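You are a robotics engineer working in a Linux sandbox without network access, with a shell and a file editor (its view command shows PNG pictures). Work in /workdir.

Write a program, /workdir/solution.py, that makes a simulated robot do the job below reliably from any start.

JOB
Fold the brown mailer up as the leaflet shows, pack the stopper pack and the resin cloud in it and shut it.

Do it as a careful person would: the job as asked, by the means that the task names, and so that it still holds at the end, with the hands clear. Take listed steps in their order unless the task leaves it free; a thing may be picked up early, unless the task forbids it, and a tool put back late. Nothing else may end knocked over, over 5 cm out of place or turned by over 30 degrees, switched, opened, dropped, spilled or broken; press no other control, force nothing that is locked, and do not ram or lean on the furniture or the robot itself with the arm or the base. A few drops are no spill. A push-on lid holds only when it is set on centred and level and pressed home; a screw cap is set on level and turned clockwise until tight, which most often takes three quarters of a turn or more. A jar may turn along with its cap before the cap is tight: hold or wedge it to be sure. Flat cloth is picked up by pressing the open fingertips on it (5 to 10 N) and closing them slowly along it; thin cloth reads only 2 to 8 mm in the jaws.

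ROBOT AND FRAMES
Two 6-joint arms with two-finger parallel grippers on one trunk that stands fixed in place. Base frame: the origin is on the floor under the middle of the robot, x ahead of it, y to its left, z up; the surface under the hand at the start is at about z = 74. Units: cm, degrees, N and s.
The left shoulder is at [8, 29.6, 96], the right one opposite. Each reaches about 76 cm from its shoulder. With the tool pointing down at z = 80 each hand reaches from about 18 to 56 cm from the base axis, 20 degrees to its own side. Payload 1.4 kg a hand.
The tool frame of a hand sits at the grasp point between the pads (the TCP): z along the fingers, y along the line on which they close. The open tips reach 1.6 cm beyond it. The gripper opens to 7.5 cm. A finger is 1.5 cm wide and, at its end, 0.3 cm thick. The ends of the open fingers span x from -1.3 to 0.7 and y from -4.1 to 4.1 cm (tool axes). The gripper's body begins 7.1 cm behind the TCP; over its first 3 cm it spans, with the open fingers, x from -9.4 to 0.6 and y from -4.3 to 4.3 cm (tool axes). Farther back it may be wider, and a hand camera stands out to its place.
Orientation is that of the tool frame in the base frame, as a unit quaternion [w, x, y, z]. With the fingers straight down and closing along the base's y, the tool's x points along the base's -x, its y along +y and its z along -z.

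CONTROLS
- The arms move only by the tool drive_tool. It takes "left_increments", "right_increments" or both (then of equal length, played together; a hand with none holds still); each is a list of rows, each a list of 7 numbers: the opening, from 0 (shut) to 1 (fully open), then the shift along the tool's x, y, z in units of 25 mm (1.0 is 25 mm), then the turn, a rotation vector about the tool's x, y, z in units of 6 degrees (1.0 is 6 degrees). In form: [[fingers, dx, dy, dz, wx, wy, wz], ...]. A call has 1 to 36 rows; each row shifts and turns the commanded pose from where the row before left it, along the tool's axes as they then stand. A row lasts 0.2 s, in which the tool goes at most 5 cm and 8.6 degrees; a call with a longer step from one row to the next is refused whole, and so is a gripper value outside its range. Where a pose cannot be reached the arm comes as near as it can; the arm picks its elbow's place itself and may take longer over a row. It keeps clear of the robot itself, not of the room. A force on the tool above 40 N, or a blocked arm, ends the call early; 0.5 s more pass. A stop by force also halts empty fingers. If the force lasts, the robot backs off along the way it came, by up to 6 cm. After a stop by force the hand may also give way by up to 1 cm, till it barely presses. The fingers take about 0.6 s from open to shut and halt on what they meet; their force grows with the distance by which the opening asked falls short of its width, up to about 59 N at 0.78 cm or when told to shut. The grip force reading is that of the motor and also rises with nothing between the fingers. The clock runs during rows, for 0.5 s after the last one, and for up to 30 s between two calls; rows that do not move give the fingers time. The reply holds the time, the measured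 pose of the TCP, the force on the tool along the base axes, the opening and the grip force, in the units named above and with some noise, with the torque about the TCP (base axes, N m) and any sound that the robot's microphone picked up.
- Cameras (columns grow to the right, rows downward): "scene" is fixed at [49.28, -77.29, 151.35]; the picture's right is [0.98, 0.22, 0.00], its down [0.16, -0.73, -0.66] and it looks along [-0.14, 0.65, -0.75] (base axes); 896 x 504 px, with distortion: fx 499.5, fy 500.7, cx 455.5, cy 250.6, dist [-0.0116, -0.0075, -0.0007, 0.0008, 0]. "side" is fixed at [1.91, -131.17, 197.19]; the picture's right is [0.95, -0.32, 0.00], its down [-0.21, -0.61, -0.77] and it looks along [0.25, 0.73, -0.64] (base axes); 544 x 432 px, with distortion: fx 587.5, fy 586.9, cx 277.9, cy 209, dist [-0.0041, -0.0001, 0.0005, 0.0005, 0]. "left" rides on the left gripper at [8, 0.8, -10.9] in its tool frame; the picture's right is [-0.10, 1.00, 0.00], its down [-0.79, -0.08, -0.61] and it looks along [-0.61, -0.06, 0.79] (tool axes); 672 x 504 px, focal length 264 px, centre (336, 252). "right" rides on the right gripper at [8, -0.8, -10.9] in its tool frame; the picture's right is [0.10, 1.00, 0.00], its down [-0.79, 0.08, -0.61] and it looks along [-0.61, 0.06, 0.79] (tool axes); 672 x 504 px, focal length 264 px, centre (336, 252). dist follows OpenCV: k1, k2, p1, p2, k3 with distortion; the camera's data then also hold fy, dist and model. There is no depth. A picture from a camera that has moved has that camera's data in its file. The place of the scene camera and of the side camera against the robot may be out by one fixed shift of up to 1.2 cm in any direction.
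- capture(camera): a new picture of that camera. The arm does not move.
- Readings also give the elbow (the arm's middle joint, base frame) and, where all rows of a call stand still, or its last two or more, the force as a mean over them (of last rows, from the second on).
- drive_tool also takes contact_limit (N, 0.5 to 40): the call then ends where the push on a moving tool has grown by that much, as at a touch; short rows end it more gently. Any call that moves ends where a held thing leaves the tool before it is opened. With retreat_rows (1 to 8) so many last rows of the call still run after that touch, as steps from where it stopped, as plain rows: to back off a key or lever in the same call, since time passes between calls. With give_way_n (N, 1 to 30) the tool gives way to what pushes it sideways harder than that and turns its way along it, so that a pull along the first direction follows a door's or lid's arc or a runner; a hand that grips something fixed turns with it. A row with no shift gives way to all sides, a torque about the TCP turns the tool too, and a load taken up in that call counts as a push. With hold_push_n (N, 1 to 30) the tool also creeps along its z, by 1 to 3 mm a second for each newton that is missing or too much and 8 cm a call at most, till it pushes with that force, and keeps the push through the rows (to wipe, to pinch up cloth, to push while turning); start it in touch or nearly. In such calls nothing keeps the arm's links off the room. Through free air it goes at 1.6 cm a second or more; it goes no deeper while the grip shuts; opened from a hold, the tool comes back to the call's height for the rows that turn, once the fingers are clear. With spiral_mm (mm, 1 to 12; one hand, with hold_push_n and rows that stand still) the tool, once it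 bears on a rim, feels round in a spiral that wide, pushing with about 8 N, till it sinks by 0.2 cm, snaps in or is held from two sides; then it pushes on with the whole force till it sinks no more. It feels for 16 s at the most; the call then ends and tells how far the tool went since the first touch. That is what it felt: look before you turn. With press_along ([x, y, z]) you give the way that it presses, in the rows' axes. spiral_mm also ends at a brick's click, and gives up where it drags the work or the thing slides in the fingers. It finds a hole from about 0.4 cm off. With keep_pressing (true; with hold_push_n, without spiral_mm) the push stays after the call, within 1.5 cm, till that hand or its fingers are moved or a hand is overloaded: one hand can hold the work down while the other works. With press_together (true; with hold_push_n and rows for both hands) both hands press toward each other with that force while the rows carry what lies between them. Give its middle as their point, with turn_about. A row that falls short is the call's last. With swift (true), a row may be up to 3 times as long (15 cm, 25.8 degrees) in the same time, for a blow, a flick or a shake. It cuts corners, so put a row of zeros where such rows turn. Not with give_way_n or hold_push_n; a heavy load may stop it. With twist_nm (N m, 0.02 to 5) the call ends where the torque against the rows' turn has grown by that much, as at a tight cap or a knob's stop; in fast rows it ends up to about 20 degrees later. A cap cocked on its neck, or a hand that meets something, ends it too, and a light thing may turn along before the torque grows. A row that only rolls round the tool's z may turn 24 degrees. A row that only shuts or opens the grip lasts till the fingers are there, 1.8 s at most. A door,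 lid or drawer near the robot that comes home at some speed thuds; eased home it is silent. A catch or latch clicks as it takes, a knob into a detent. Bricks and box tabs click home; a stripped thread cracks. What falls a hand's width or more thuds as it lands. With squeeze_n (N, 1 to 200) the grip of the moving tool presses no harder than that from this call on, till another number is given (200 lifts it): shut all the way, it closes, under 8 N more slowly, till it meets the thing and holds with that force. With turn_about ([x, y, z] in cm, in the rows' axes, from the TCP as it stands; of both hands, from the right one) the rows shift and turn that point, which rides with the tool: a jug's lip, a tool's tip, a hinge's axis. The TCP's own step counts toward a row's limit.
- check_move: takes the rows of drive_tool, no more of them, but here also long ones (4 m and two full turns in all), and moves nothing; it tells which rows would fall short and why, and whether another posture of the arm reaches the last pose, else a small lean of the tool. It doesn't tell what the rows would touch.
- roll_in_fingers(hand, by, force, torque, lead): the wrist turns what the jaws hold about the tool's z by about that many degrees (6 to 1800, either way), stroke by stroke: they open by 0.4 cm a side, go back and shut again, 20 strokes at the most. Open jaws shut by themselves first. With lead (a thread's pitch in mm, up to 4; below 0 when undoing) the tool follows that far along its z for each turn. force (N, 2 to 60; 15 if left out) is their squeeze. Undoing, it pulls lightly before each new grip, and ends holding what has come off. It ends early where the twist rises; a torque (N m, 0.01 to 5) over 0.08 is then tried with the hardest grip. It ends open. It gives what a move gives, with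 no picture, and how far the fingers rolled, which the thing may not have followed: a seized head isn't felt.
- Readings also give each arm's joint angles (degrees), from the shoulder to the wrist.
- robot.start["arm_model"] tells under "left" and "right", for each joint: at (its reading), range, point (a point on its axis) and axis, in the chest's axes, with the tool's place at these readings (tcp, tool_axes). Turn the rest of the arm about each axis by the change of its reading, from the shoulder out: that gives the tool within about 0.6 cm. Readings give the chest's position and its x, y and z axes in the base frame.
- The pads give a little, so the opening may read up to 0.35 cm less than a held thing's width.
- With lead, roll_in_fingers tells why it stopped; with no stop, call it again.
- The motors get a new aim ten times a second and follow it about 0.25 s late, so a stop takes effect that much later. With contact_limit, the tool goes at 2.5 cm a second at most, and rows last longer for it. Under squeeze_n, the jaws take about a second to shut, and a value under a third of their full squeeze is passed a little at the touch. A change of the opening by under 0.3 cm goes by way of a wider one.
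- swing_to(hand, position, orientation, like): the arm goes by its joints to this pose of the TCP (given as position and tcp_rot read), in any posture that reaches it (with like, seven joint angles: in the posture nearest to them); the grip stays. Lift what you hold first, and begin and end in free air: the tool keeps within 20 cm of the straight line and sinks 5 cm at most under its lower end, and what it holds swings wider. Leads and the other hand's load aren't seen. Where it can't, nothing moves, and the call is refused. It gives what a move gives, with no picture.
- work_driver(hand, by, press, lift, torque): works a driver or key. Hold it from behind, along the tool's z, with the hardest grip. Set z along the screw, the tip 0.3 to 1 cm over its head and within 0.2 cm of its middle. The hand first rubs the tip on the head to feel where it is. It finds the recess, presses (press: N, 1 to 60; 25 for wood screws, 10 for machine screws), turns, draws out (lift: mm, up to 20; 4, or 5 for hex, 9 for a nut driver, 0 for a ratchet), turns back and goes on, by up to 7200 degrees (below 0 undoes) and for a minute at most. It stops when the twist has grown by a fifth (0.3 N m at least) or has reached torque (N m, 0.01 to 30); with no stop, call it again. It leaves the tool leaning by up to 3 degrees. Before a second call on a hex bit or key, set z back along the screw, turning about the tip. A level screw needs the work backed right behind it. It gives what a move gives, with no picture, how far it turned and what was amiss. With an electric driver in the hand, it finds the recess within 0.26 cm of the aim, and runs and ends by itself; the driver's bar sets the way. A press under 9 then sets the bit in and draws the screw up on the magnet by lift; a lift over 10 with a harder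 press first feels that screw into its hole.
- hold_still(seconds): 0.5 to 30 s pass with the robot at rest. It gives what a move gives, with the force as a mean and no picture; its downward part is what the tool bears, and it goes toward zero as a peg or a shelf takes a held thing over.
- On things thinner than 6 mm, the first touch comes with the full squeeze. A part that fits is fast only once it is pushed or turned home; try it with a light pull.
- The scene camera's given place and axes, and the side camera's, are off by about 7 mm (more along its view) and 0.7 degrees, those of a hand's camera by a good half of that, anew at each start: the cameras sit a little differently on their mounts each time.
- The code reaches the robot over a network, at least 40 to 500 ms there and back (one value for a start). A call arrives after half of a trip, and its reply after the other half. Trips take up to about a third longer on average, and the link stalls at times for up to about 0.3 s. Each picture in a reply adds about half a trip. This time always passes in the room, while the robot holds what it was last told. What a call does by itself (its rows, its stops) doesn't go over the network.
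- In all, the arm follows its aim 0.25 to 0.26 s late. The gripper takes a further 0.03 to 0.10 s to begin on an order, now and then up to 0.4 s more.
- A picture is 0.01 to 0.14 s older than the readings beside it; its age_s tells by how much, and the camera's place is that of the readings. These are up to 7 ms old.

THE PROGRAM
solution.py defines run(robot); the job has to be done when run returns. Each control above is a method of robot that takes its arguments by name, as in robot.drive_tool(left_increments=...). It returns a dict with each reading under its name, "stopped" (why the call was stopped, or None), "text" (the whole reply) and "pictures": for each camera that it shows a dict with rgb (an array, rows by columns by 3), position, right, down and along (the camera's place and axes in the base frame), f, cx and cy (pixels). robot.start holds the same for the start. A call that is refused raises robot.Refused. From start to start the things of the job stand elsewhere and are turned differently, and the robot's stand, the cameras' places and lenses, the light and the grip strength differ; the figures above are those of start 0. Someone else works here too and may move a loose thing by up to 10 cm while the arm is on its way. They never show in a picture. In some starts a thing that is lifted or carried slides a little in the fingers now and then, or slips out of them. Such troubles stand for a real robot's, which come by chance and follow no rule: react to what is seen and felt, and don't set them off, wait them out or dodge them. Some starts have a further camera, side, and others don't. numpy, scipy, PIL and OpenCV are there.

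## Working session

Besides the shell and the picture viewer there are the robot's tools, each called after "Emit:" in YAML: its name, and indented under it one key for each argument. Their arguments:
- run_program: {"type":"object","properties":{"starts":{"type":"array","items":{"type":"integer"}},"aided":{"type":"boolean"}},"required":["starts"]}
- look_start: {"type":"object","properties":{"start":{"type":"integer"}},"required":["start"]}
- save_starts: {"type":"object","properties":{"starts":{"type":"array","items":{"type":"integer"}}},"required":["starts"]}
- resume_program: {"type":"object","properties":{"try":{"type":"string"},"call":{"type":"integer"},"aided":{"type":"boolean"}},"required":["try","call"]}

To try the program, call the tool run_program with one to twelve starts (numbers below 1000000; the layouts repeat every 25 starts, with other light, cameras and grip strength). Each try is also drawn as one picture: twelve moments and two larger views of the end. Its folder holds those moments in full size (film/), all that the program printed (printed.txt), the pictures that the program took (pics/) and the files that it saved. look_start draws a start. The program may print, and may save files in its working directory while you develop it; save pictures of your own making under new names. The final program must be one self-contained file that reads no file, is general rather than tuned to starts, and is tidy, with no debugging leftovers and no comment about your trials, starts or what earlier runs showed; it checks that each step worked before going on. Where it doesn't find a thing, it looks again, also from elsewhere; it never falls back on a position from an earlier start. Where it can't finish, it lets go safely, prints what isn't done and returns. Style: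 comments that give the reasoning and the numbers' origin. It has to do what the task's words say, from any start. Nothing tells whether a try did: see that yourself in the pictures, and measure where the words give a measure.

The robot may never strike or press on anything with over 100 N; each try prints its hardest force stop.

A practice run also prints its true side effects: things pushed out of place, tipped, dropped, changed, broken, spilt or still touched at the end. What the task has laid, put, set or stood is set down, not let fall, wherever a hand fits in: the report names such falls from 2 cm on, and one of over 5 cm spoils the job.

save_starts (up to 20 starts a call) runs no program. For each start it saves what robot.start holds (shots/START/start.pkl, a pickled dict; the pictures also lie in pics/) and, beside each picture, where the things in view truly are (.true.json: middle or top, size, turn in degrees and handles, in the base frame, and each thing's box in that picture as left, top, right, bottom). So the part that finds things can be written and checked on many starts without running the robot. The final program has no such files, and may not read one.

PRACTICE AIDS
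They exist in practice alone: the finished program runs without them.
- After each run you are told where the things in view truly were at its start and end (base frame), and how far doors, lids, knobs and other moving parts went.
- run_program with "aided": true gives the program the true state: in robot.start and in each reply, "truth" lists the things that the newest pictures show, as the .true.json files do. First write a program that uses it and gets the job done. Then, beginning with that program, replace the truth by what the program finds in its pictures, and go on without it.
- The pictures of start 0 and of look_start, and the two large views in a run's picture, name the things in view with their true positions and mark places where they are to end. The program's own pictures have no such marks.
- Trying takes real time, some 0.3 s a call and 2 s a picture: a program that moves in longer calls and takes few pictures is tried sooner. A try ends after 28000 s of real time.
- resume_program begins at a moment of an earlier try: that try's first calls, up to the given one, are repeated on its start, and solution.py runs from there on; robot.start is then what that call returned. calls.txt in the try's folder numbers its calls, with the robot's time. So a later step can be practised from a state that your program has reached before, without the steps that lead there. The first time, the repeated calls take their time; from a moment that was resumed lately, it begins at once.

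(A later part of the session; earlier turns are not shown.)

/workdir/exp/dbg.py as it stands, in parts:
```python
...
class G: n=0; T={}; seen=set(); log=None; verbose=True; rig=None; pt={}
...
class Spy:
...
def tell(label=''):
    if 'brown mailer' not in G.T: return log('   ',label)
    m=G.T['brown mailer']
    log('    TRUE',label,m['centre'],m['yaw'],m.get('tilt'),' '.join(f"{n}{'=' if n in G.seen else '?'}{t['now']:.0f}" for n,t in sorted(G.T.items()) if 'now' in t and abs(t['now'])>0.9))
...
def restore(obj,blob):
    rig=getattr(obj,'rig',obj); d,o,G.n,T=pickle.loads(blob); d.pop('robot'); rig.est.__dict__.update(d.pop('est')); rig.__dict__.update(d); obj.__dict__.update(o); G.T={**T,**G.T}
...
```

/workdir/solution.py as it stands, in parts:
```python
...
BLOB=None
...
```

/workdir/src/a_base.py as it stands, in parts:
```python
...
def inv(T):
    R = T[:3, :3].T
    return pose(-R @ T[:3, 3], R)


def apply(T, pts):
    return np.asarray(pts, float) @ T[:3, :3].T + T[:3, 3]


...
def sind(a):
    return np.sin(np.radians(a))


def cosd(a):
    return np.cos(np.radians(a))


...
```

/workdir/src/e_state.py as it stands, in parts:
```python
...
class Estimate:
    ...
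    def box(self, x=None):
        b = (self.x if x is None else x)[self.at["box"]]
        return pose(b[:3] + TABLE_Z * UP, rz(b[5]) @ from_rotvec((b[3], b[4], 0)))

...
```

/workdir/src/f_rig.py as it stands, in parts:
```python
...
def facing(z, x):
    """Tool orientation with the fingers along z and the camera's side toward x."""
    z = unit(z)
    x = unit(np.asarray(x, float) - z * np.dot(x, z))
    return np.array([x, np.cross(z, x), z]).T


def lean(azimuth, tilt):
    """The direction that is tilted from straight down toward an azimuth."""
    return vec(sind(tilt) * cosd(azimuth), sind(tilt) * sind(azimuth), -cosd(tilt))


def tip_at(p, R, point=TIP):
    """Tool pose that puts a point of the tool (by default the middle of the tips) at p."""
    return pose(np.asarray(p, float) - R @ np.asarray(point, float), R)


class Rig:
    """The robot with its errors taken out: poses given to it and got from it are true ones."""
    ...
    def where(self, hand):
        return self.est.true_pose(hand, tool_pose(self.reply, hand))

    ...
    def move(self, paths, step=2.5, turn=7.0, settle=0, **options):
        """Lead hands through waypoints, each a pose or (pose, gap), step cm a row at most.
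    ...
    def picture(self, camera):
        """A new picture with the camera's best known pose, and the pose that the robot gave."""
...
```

```bash
cd /workdir; R=$(./last); cat $R/log.txt; tail -2 $R/calls.txt; ./mont v/a.jpg 3 450 $(ls $R/p[0-9]*.jpg | tail -3)
```

```text
box [ 40.63  -0.66   0.    -0.     0.   -72.9 ] [5, 5]
    TRUE  [40.7, -0.4, 74.1] -73.0 0 
CHECKPOINT cal call 25 clock 41.5
26 r [ 5.1  -2.53  1.69] e [ 0.1  -0.03  0.19] F [0 0 2] g 0.0
26 l [-22.75  -2.28   1.53] e [-0.15  0.22  0.03] F [ 0 -1  1] g 7.49
27 r [ 5.03 -2.53  0.02] e [ 0.03 -0.03  0.41] F [ 1 -2 14] g 0.0
27 l [-22.76  -2.37  -0.17] e [-0.16  0.13  0.23] F [-2 -1 13] g 7.49
28 l [-22.7   -2.38  -0.07] e [-0.1   0.12  0.05] F [2 2 1] g 7.49
29 l [-22.23  -2.27  -0.08] e [-0.23  0.23  0.04] F [-2 -3  2] g 7.49
    TRUE  [40.7, -0.4, 74.1] -73.0 0 
30 l [-21.67  -2.39  -0.08] e [-0.67  0.11  0.04] F [-4 -2  1] g 7.49
    TRUE  [40.7, -0.4, 74.1] -73.0 0 
31 l [-21.58  -2.43  -0.09] e [-1.58  0.07  0.03] F [-7  1  6] g 7.49
    TRUE  [40.7, -0.4, 74.1] -73.0 0 
32 l [-21.57  -2.44  -0.11] e [-2.07  0.06  0.01] F [-9  0  9] g 7.49
    TRUE  [40.7, -0.4, 74.1] -73.0 0 
34 l [-21.55  -2.42  -0.06] e [-2.05  0.08 -0.14] F [-9  0  0] g 7.49
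    TRUE  [40.7, -0.4, 74.1] -73.0 0 
35 l [-21.52  -2.41   0.08] e [-2.02  0.09 -0.2 ] F [-7  1 -3] g 7.49
    TRUE  [40.7, -0.4, 74.1] -73.0 0 
36 l [-21.48  -2.47   0.16] e [-1.98  0.03 -0.32] F [-6  3 -3] g 7.49
    TRUE  [40.7, -0.4, 74.1] -72.0 0 
37 l [-21.49  -2.49   0.53] e [-1.99  0.01 -0.35] F [-6  2 -2] g 7.49
    TRUE  [40.7, -0.4, 74.1] -72.0 0 outerL=2
38 l [-21.43  -2.47   1.41] e [-1.93  0.03 -0.48] F [-4 -1 -3] g 7.49
    TRUE  [40.8, -0.5, 74.1] -72.0 0 innerL=3 outerL=3 topL=4
40 l [-20.98  -2.47   3.34] e [-1.8   0.03 -0.31] F [-4  1 -2] g 7.49
    TRUE  [40.8, -0.5, 74.1] -72.0 0 innerL=9 outerL=6 topL=9
41 l [-18.65  -2.24   5.11] e [-0.28  0.26 -0.27] F [-1  1 -2] g 7.49
    TRUE  [40.8, -0.4, 74.1] -72.0 0 
43 l [-21.87  -2.35   7.52] e [-0.04  0.15  0.14] F [ 3  3 -2] g 7.49
    TRUE  [40.8, -0.4, 74.1] -72.0 0 
42 67.9 s capture
43 69.2 s drive_tool
```

View /workdir/v/a.jpg

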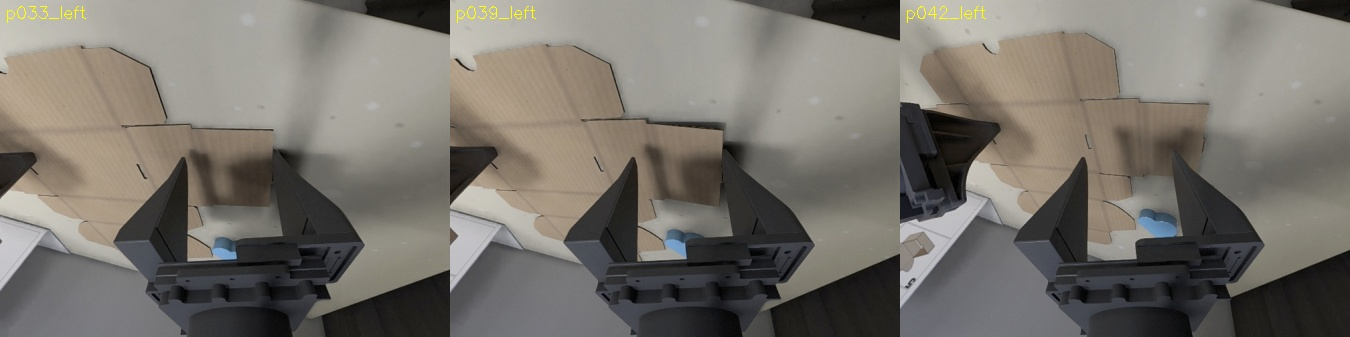

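```bash
cd /workdir; cat > exp/e1.py <<'E'
def run(robot):
    rig=Rig(Spy(robot)); restore(rig,BLOB); B=rig.est.box()
    Rr=facing(lean(160,40),-lean(160,90))
    Rl=facing(lean(90,15),(-1,0,0)); pt=G.pt['left']=(0,-1*np.sign(Rl[1,1]),1.6)
    L=lambda *p:B@tip_at(p,Rl,pt); R=lambda *p:B@tip_at(p,Rr,(.5,0,1.6)); G.pt['right']=(.5,0,1.6)
    U=-3
    rig.move({'right':[(R(-2,4,6),0),R(-2,4,1.5)],'left':[(L(U,-12.2,6),2),L(U,-12.2,1.5)]})
    rig.move({'right':R(-2,4,-.6),'left':L(U,-12.2,-.4)},.4)
    z=apply(inv(B)@rig.where('left'),pt)[2]+.1
    rig.move({'left':[L(U,-12.2,z),L(U,-9.3,z)]},.3)
    def arc(a,r,pre=0): return {'left':L(U,-5.15-(r-pre)*cosd(a),z+r*sind(a))}
    for a in (5,10,20,30,40,50,60):
        rig.move(arc(a,6.1,1.8),.15); tell()
    rig.picture('left')
    rig.move(arc(60,7.5)); tell()
    rig.move(arc(30,8));rig.move(arc(3,7.5));rig.move(arc(4,5.2)); tell()
    for a in (45,70,10,90,20):
        rig.move(arc(a,5),1); tell()
    rig.picture('left')
    rig.move(arc(20,8),settle=25); tell()
E
./mk exp/e1.py runs/012_start4/ck_cal.pkl
```

```text
(no output)
```

Emit:
resume_program:
  try: "012_start4"
  call: 25
  aided: true

```text
start 4: the program ran to its end; ended at 83 s after 22 calls; force stops 1, the hardest at 43 N; side effects: mailer is still touched; picture: runs/013_start4/film.png
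truly, at the start (base frame, cm): brown mailer middle [40.7, -0.4, 74.1], turned -73.0 degrees; stopper pack middle [37.9, -25.5, 75.0], turned -40.0 degrees; brown mailer inside top [41.1, -0.3, 74.3], turned -73.0 degrees; resin cloud middle [49.7, 21.4, 74.9], turned 58.0 degrees; brown mailer left front ear middle [29.7, 7.4, 74.1], turned to -0.0 degrees (shut 90.0, open 0.0); brown mailer left wall top middle [36.1, 14.3, 74.1], turned to -0.0 degrees (shut 90.0, open 0.0); brown mailer left inner wall middle [35.1, 17.6, 74.1], turned to -0.0 degrees (shut 90.0, open 0.0); brown mailer left outer wall middle [37.1, 11.0, 74.1], turned to -0.0 degrees (shut 90.0, open 0.0); brown mailer left back ear middle [45.3, 12.3, 74.1], turned to 0.0 degrees (shut 90.0, open 0.0); brown mailer front wall middle [32.8, -2.9, 74.1], turned to 0.0 degrees (shut 90.0, open 0.0); brown mailer right front ear middle [36.1, -13.1, 74.1], turned to -0.0 degrees (shut 90.0, open 0.0); brown mailer back wall middle [48.7, 2.0, 74.1], turned to -0.0 degrees (shut 90.0, open 0.0); brown mailer left lid wing middle [53.4, 14.0, 74.1], turned to 0.0 degrees (shut 90.0, open 0.0); brown mailer right outer wall middle [44.3, -11.9, 74.1], turned to -0.0 degrees (shut 90.0, open 0.0); brown mailer right wall top middle [45.3, -15.2, 74.1], turned to -0.0 degrees (shut 90.0, open 0.0); brown mailer lid middle [56.4, 4.5, 74.1], turned to -0.0 degrees (shut 90.0, open 0.0)
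truly, at the end (base frame, cm): brown mailer middle [41.8, 0.4, 74.1], turned -73.0 degrees; stopper pack middle [37.9, -25.5, 75.0], turned -40.0 degrees; brown mailer inside top [42.2, 0.5, 74.3], turned -73.0 degrees; resin cloud middle [49.7, 21.4, 74.9], turned 58.0 degrees; brown mailer back wall middle [49.8, 2.8, 74.1], turned to 0.0 degrees (shut 90.0, open 0.0); brown mailer front wall middle [33.9, -2.0, 74.1], turned to -0.0 degrees (shut 90.0, open 0.0); brown mailer left front ear middle [30.9, 8.3, 74.2], turned to 0.0 degrees (shut 90.0, open 0.0); brown mailer left back ear middle [46.5, 13.1, 74.2], turned to 0.0 degrees (shut 90.0, open 0.0); brown mailer left outer wall middle [38.3, 11.9, 74.2], turned to 0.0 degrees (shut 90.0, open 0.0); brown mailer right back ear middle [52.7, -7.5, 74.2], turned to 0.0 degrees (shut 90.0, open 0.0); brown mailer lid middle [57.5, 5.2, 74.1], turned to -0.0 degrees (shut 90.0, open 0.0); brown mailer right outer wall middle [45.3, -11.1, 74.2], turned to 0.0 degrees (shut 90.0, open 0.0); brown mailer left wall top middle [37.3, 15.2, 74.2], turned to -0.0 degrees (shut 90.0, open 0.0); brown mailer right front ear middle [37.1, -12.3, 74.2], turned to 0.0 degrees (shut 90.0, open 0.0); brown mailer left lid wing middle [54.6, 14.8, 74.2], turned to 0.0 degrees (shut 90.0, open 0.0); brown mailer right wall top middle [46.3, -14.4, 74.2], turned to -0.0 degrees (shut 90.0, open 0.0)
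truly, parts that move: brown mailer left front ear turns from 90 (shut) to 0 (open) degrees: -0 at the start, -0 to -0 on the way, 0 at the end; brown mailer left wall top turns from 90 (shut) to 0 (open) degrees: -0 at the start, -0 to -0 on the way, -0 at the end; brown mailer left inner wall turns from 90 (shut) to 0 (open) degrees: -0 at the start, -0 to -0 on the way, -0 at the end; brown mailer left outer wall turns from 90 (shut) to 0 (open) degrees: -0 at the start, -0 to -0 on the way, 0 at the end; brown mailer left back ear turns from 90 (shut) to 0 (open) degrees: 0 at the start, 0 to 0 on the way, 0 at the end; brown mailer front wall turns from 90 (shut) to 0 (open) degrees: 0 at the start, 0 to 0 on the way, -0 at the end; brown mailer right front ear turns from 90 (shut) to 0 (open) degrees: -0 at the start, -0 to -0 on the way, 0 at the end; brown mailer back wall turns from 90 (shut) to 0 (open) degrees: -0 at the start, -0 to -0 on the way, 0 at the end
```

```bash
cd /workdir; R=$(./last); cat $R/log.txt;  ./mont v/a.jpg 2 450 $(ls $R/p[0-9]*.jpg | tail -3)
```

```text
26 r [-1.87  3.75  1.66] e [ 0.13 -0.25  0.16] F [ 2 -6  2] g 0.0
26 l [ -3.02 -12.38   1.55] e [-0.02 -0.18  0.05] F [-2  0  2] g 2.03
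27 r [-2.13  3.96  0.03] e [-0.13 -0.04  0.63] F [ 2 -6 10] g 0.0
27 l [ -3.03 -12.28   0.04] e [-0.03 -0.08  0.44] F [-5 -1  8] g 2.03
28 l [-3.04 -9.93  0.17] e [-0.04 -0.63  0.03] F [-4 -3  2] g 2.03
29 l [-3.1  -9.71  0.46] e [-0.1  -0.28 -0.2 ] F [ 0 -1 -3] g 2.03
    TRUE  [41.8, 0.3, 74.1] -73.0 0 
30 l [-3.06 -9.65  1.03] e [-0.06 -0.27 -0.16] F [ 2  0 -3] g 2.03
    TRUE  [41.8, 0.3, 74.1] -73.0 0 
31 l [-2.98 -9.51  1.75] e [ 0.02 -0.32 -0.47] F [ 4  1 -2] g 2.03
    TRUE  [41.8, 0.3, 74.1] -73.0 0 
32 l [-2.99 -9.51  1.75] e [ 0.01 -0.63 -1.44] F [ 4  0 -2] g 2.03
    TRUE  [41.8, 0.3, 74.1] -73.0 0 
33 l [-2.99 -9.51  1.76] e [ 0.01 -1.06 -2.3 ] F [ 2 -1 -2] g 2.03
    TRUE  [41.8, 0.3, 74.1] -73.0 0 
34 l [-2.99 -9.5   1.77] e [ 0.01 -1.58 -3.04] F [ 3  0 -2] g 2.03
    TRUE  [41.8, 0.4, 74.1] -73.0 0 
35 l [-2.99 -9.5   1.78] e [ 0.01 -2.2  -3.64] F [ 2  1 -2] g 2.03
    TRUE  [41.8, 0.4, 74.1] -73.0 0 
37 l [ -2.93 -10.91   3.12] e [ 0.07 -2.01 -3.51] F [ 3  2 -3] g 2.03
    TRUE  [41.8, 0.4, 74.1] -73.0 0 
38 l [ -3.16 -13.97   0.93] e [-0.16 -1.89 -3.21] F [-4  0  2] g 2.03
39 l [ -3.32 -13.97   0.11] e [-0.32 -1.33 -0.42] F [ 0 -1  3] g 2.03
39   >> stopped in row 2 (left hand): the force on the tool passed its limit at 43 N (the readings are from after the stop); the commanded pose is now the mea
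40 l [ -3.14 -10.59   0.36] e [-0.14 -0.25 -0.14] F [0 0 1] g 2.03
    TRUE  [41.8, 0.4, 74.1] -73.0 0 
41 l [-3.18 -9.54  2.06] e [-0.18 -0.85 -1.61] F [ 4  1 -4] g 2.03
41   >> left hand out of reach, approached as far as the arm can: row 3 (row 3: the arm would meet the other arm; short by 0.4 cm and 0.0 degrees)
    TRUE  [41.8, 0.4, 74.1] -73.0 0 
42 l [-3.19 -9.53  2.06] e [-0.19 -2.67 -2.78] F [ 4  1 -1] g 2.03
42   >> left hand out of reach, approached as far as the arm can: row 1 (row 1: the arm would meet the other arm; short by 1.1 cm and 0.0 degrees)
    TRUE  [41.8, 0.4, 74.1] -73.0 0 
43 l [ -2.9  -10.13   1.23] e [ 0.1  -0.06  0.22] F [2 1 1] g 2.03
    TRUE  [41.8, 0.4, 74.1] -73.0 0 
44 l [-3.02 -9.21  1.48] e [-0.02 -4.06 -3.65] F [ 0  0 -2] g 2.03
44   >> left hand out of reach, approached as far as the arm can: row 2 (row 2: the arm would meet the other arm; short by 0.7 cm and 0.0 degrees)
    TRUE  [41.8, 0.4, 74.1] -73.0 0 
45 l [-3.03 -9.81  2.04] e [-0.03  0.04  0.19] F [ 6  3 -4] g 2.03
    TRUE  [41.8, 0.4, 74.1] -73.0 0 
47 l [ -2.92 -12.72   3.06] e [ 0.08 -0.05  0.19] F [ 3  1 -2] g 2.03
    TRUE  [41.8, 0.4, 74.1] -73.0 0 
```

```bash
cd /workdir && ls && wc -l src/*.py exp/*.py && cat mk last mont dev.py
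```

```text
__pycache__
dev.py
exp
last
log.txt
mk
mont
pics
runs
shots
solution.py
src
start0
t.py
t2.py
v
  133 src/a_base.py
   28 src/b_cam.py
  101 src/c_model.py
  203 src/d_fit.py
  112 src/e_state.py
  117 src/f_rig.py
   68 exp/dbg.py
   20 exp/e1.py
   66 exp/lib0.py
  848 total
#!/bin/bash
# mk exp.py [checkpoint.pkl]
cd /workdir; cat src/*.py exp/dbg.py > solution.py
if [ -n "$2" ]; then python3 -c "print('BLOB='+repr(open('$2','rb').read()))" >> solution.py; else echo BLOB=None >> solution.py; fi
cat $1 >> solution.py; python3 -m py_compile solution.py
#!/bin/bash
ls -d /workdir/runs/* | tail -${1:-1} | head -1
#!/usr/bin/env python3
# mont out cols width files...
import sys,cv2,numpy as np,os
out,cols,w=sys.argv[1],int(sys.argv[2]),int(sys.argv[3])
ims=[]
for f in sys.argv[4:]:
    i=cv2.imread(f)
    if os.environ.get('CROP') and i.shape[1]>700:
        x0,y0,x1,y1=map(int,os.environ['CROP'].split(','));i=i[y0:y1,x0:x1]
    g=float(os.environ.get('G',0.8)); i=(255*(i/255.)**g).astype(np.uint8)
    i=cv2.resize(i,(w,int(i.shape[0]*w/i.shape[1])),interpolation=cv2.INTER_AREA if w<i.shape[1] else cv2.INTER_CUBIC); cv2.putText(i,os.path.basename(f)[:-4],(5,18),0,.55,(0,255,255),1); ims.append(i)
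rows=[]
for k in range(0,len(ims),cols):
    r=ims[k:k+cols];h=max(i.shape[0] for i in r)
    r=[np.pad(i,((0,h-i.shape[0]),(0,0),(0,0))) for i in r]+[np.zeros((h,w,3),np.uint8)]*(cols-len(r)); rows.append(np.hstack(r))
cv2.imwrite(out,np.vstack(rows))
import glob,pickle,sys,json,time
for f in sorted(glob.glob('/workdir/src/*.py')): exec(compile(open(f).read(),f,'exec'))
np.set_printoptions(precision=2,suppress=True,linewidth=200)
def load(f): return pickle.load(open(f,'rb'))
def draw(view,cam,angles,label='',scale=1):
    im=(255*(view.pic.rgb[:,:,::-1]/255)**.8).astype(np.uint8)
    im=cv2.resize(im,None,fx=scale,fy=scale,interpolation=cv2.INTER_CUBIC)
    for uv in view.visible_edges(cam,angles)[2]: cv2.circle(im,tuple((((uv+.5)*scale-.5)*16).astype(int).tolist()),14,(0,255,0),-1,cv2.LINE_AA,4)
    cv2.putText(im,label,(5,18),0,.55,(0,255,255)); return im
def grid(ims,cols,w=None,f='v/a.jpg'):
    if w: ims=[cv2.resize(i,(w,i.shape[0]*w//i.shape[1]),interpolation=cv2.INTER_AREA) for i in ims]
    h=max(i.shape[0] for i in ims); ims=[np.pad(i,((0,h-i.shape[0]),(0,0),(0,0))) for i in ims]
    ims+= [ims[0]*0]*(-len(ims)%cols)
    cv2.imwrite(f,np.vstack([np.hstack(ims[i:i+cols]) for i in range(0,len(ims),cols)]))
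```

```bash
cd /workdir && cat src/a_base.py src/b_cam.py src/c_model.py
```

```text
import numpy as np
import cv2
from scipy.optimize import least_squares
from scipy.spatial.transform import Rotation

HANDS = ("left", "right")
UP = np.array([0.0, 0.0, 1.0])


def vec(*a):
    return np.array(a, float)


def unit(v):
    v = np.asarray(v, float)
    return v / np.linalg.norm(v)


def rot(axis, deg):
    """Rotation matrix about an axis."""
    return cv2.Rodrigues(unit(axis) * np.radians(deg))[0]


def rotvec(R):
    """Rotation vector of a matrix, in degrees."""
    return np.degrees(Rotation.from_matrix(R).as_rotvec())


def from_rotvec(w):
    return cv2.Rodrigues(np.radians(np.asarray(w, float)))[0]


def rx(a):
    return rot((1, 0, 0), a)


def ry(a):
    return rot((0, 1, 0), a)


def rz(a):
    return rot((0, 0, 1), a)


def pose(p=(0, 0, 0), R=None):
    T = np.eye(4)
    T[:3, 3] = p
    if R is not None:
        T[:3, :3] = R
    return T


def inv(T):
    R = T[:3, :3].T
    return pose(-R @ T[:3, 3], R)


def apply(T, pts):
    return np.asarray(pts, float) @ T[:3, :3].T + T[:3, 3]


def between(A, B, s):
    """The pose a share s of the way from A to B."""
    w = rotvec(A[:3, :3].T @ B[:3, :3])
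    return pose(A[:3, 3] + s * (B[:3, 3] - A[:3, 3]), A[:3, :3] @ from_rotvec(s * w))


def wrap(a):
    return (a + 180.0) % 360.0 - 180.0


def sind(a):
    return np.sin(np.radians(a))


def cosd(a):
    return np.cos(np.radians(a))


def atan2d(y, x):
    return np.degrees(np.arctan2(y, x))


# Link lengths and joint ranges as robot.start["arm_model"] gives them.
ARM_BASE = {"left": vec(6, 30, 96), "right": vec(6, -30, 96)}
UPPER_ARM, FOREARM, FOREARM_BEND = 26.4, np.hypot(24.5, 6.0), atan2d(6.0, 24.5)
WRIST_LINK = 7.4
WRIST_IN_TOOL = vec(-4.4, 0, -16.63)
TOOL_AT_ZERO = np.array([[0, 0, 1], [0, 1, 0], [-1, 0, 0]], float)
JOINT_LOW = vec(-148, -88, -88, -88, -88, -118)
JOINT_HIGH = vec(148, 118, 85, 88, 88, 118)


def joints_for(hand, T):
    """Elbow-up joint angles for a tool pose, and the least room (degrees) to any limit."""
    w = apply(T, WRIST_IN_TOOL) - ARM_BASE[hand]
    a1 = atan2d(w[1], w[0])
    M = rz(-a1) @ T[:3, :3] @ TOOL_AT_ZERO.T
    pitch = atan2d(-M[2, 0], M[0, 0])
    a5 = np.degrees(np.arcsin(np.clip(M[1, 0], -1, 1)))
    a6 = atan2d(-M[1, 2], M[1, 1])
    r = np.hypot(w[0], w[1]) - 2.0 - WRIST_LINK * cosd(pitch)
    z = w[2] + WRIST_LINK * sind(pitch)
    d = np.hypot(r, z)
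    c = (d * d - UPPER_ARM ** 2 - FOREARM ** 2) / (2 * UPPER_ARM * FOREARM)
    bend = np.degrees(np.arccos(np.clip(c, -1, 1)))
    a2 = 90 - atan2d(z, r) - atan2d(FOREARM * sind(bend), UPPER_ARM + FOREARM * cosd(bend))
    a3 = bend - 90 + FOREARM_BEND
    q = vec(a1, a2, a3, pitch - a2 - a3, a5, a6)
    room = min((q - JOINT_LOW).min(), (JOINT_HIGH - q).min(), 6.0 * (UPPER_ARM + FOREARM - d))
    return q, room


def tool_pose(reply, hand):
    w, x, y, z = reply[hand + "_tcp_rot"]
    return pose(reply[hand + "_position"], Rotation.from_quat([x, y, z, w]).as_matrix())


def arm_chain(hand, q):
    """Tool pose for joint angles, with a point on each joint's axis and that axis."""
    R1 = rz(q[0])
    R2 = R1 @ ry(q[1])
    R3 = R2 @ ry(q[2])
    R4 = R3 @ ry(q[3])
    R5 = R4 @ rz(q[4])
    R = R5 @ rx(q[5]) @ TOOL_AT_ZERO
    shoulder = ARM_BASE[hand] + 2.0 * R1[:, 0]
    elbow = shoulder + UPPER_ARM * R2[:, 2]
    pitch = elbow + R3 @ (24.5, 0, 6.0)
    wrist = pitch + WRIST_LINK * R4[:, 0]
    points = np.array([ARM_BASE[hand], shoulder, elbow, pitch, wrist, wrist])
    axes = np.array([UP, R1[:, 1], R1[:, 1], R1[:, 1], R4[:, 2], R5[:, 0]])
    return pose(wrist - R @ WRIST_IN_TOOL, R), points, axes


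class Picture:
    """A picture with its camera: T is the camera's pose (x right, y down, z along)."""

    def __init__(self, data):
        self.rgb = np.ascontiguousarray(data["rgb"], np.uint8)
        self.h, self.w = self.rgb.shape[:2]
        u, _, vt = np.linalg.svd(np.array([data["right"], data["down"], data["along"]], float).T)
        self.T = pose(data["position"], u @ vt)
        self.f = vec(data["f"], data.get("fy", data["f"]))
        self.c = vec(data["cx"], data["cy"])
        self.dist = np.array(data.get("dist", np.zeros(5)), float)

    def pixels(self, P):
        """Pixels of points given in the camera's frame."""
        z = np.maximum(P[..., 2], 0.5)
        x, y = np.clip(P[..., 0] / z, -20, 20), np.clip(P[..., 1] / z, -20, 20)
        if self.dist.any():
            k1, k2, p1, p2, k3 = self.dist
            r2 = np.minimum(x * x + y * y, 2.0)
            k = 1 + r2 * (k1 + r2 * (k2 + r2 * k3))
            x, y = (x * k + 2 * p1 * x * y + p2 * (r2 + 2 * x * x),
                    y * k + p1 * (r2 + 2 * y * y) + 2 * p2 * x * y)
        return np.stack([x, y], -1) * self.f + self.c - 0.5

    def project(self, P, T=None):
        return self.pixels(apply(inv(self.T if T is None else T), P))


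BOARD = 0.3


def build_panels():
    """The blank lying flat: u to its right, v toward the lid, origin under the floor's middle.

    name -> (parent, point on the crease, way the panel sticks out, outline, free edges)."""
    def mirrored(half):
        return half + [(-u, v) for u, v in half[::-1]]

    def both_ends(half):
        return half + [(u, -v) for u, v in half[::-1]]

    notch = [(1.05 * cosd(a), -11.4 + 1.05 * sind(a)) for a in (0, 36, 72)]
    corner = [(5.2 + 2 * cosd(a), 25.0 + 2 * sind(a)) for a in (0, 30, 60, 90)]
    panels = {
        "floor": (None, (0, 0), (0, 1), mirrored([(8.84, -5.15), (8.84, 5.15)]), []),
        "front": ("floor", (0, -5.15), (0, -1), mirrored([(8.6, -5.15), (8.6, -11.4)] + notch), range(1, 8)),
        "back": ("floor", (0, 5.15), (0, 1), mirrored([(8.6, 5.15), (8.6, 11.45)]), []),
        "lid": ("back", (0, 11.45), (0, 1), mirrored([(7.7, 11.45), (7.7, 21.43)]), []),
        "tuck": ("lid", (0, 21.43), (0, 1), mirrored([(7.2, 21.43)] + corner), range(9)),
    }
    ear = [(8.5, 5.32), (12.7, 5.32), (13.0, 5.7), (13.0, 9.8), (10.6, 11.0), (8.5, 11.12)]
    wing = [(7.7, 11.6), (8.6, 11.7), (10.0, 12.4), (11.5, 13.8), (12.9, 15.9), (12.9, 18.8), (7.7, 20.9)]
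    for side, s in (("L", -1), ("R", 1)):
        for name, parent, outline, free in (
                ("front_ear", "front", [(u, -v) for u, v in ear], range(5)),
                ("back_ear", "back", ear, range(5)),
                ("wing", "lid", wing, range(6)),
                ("outer", "floor", both_ends([(8.84, 5.15), (15.14, 5.15)]), (0, 2)),
                ("top", "outer" + side, both_ends([(15.14, 4.8), (15.81, 4.8)]), (0, 2)),
                ("inner", "top" + side, both_ends([(15.81, 4.77), (21.9, 4.5)]), range(3))):
            panels[name + side] = (parent, (s * outline[0][0], 0), (s, 0), [(s * u, v) for u, v in outline], free)
    return {name: (parent, vec(*at, BOARD / 2), vec(*out, 0), np.array(outline, float), list(free))
            for name, (parent, at, out, outline, free) in panels.items()}


PANELS = build_panels()
CREASES = list(PANELS)[1:]


def panel_poses(angles):
    """For each panel the motion from its flat place to its folded one (box frame)."""
    poses = {}
    for name, (parent, at, out, _, _) in PANELS.items():
        if parent is None:
            poses[name] = np.eye(4)
        else:
            R = rot((out[1], -out[0], 0), angles.get(name, 0.0))
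            poses[name] = poses[parent] @ pose(at - R @ at, R)
    return poses


def edge_samples(name, spacing=0.45):
    """Points along a panel's outline, their outward normals, and whether they are on a cut edge."""
    outline, free = PANELS[name][3:]
    following = np.roll(outline, -1, 0)
    turn = np.sign(np.sum(outline[:, 0] * following[:, 1] - outline[:, 1] * following[:, 0]))
    pts, normals, cut = [], [], []
    for i, (a, b) in enumerate(zip(outline, following)):
        n = int(np.linalg.norm(b - a) / spacing)
        d = unit(b - a)
        for k in range(n):
            pts.append((*(a + (b - a) * (k + 0.5) / n), BOARD / 2))
            normals.append((turn * d[1], -turn * d[0], 0))
            cut.append(i in free)
    return np.array(pts), np.array(normals), np.array(cut)


EDGES = {name: edge_samples(name) for name in PANELS}


def block(xs, ys, zs):
    return np.array([(x, y, z) for x in xs for y in ys for z in zs], float)


# A finger's cross sections from the tip back (tool z, least x, greatest x, thickness).
FINGER = [(1.6, -0.5, 0.5, 0.3), (-1.0, -2.9, 0.6, 0.85), (-3.0, -5.1, 0.7, 1.9),
          (-4.3, -9.3, 0.7, 2.9), (-6.5, -9.3, 0.7, 2.9)]


def gripper_pieces(gap):
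    """Convex pieces of the gripper in the tool frame."""
    pieces = [block((-9.4, 0.7), (-4.5, 4.5), (-8.3, -5.4)), block((-7.4, -1.4), (-3, 3), (-19.5, -8.3))]
    for s in (-1, 1):
        rings = [block((x0, x1), (s * gap / 2, s * (gap / 2 + t)), (z,)) for z, x0, x1, t in FINGER]
        pieces += [np.vstack(pair) for pair in zip(rings, rings[1:])]
    return pieces


def arm_capsules(hand, T):
    """The arm's links, wrist motors and camera as (end, end, radius) in the base frame."""
    _, P, A = arm_chain(hand, joints_for(hand, T)[0])
    lift = np.cross(unit(P[3] - P[2]), A[2])
    return [(P[1], P[2], 4.0), (P[2], P[2] + 5.5 * lift, 4.5), (P[2] + 5.5 * lift, P[3], 3.8),
            (P[3], P[4] + 6 * A[4], 3.8), (P[4] + 3 * A[4], P[4] + 7 * A[4], 3.6),
            (*apply(T, [(-4.4, 0, -9), (-4.4, 0, -17)]), 3.3),
            (*apply(T, [(-1.5, 0, -11.8), (8, 0, -11.8)]), 0.8),
            (*apply(T, [(8.4, -0.8, -11.8), (8.4, 0.8, -11.8)]), 1.8)]
```

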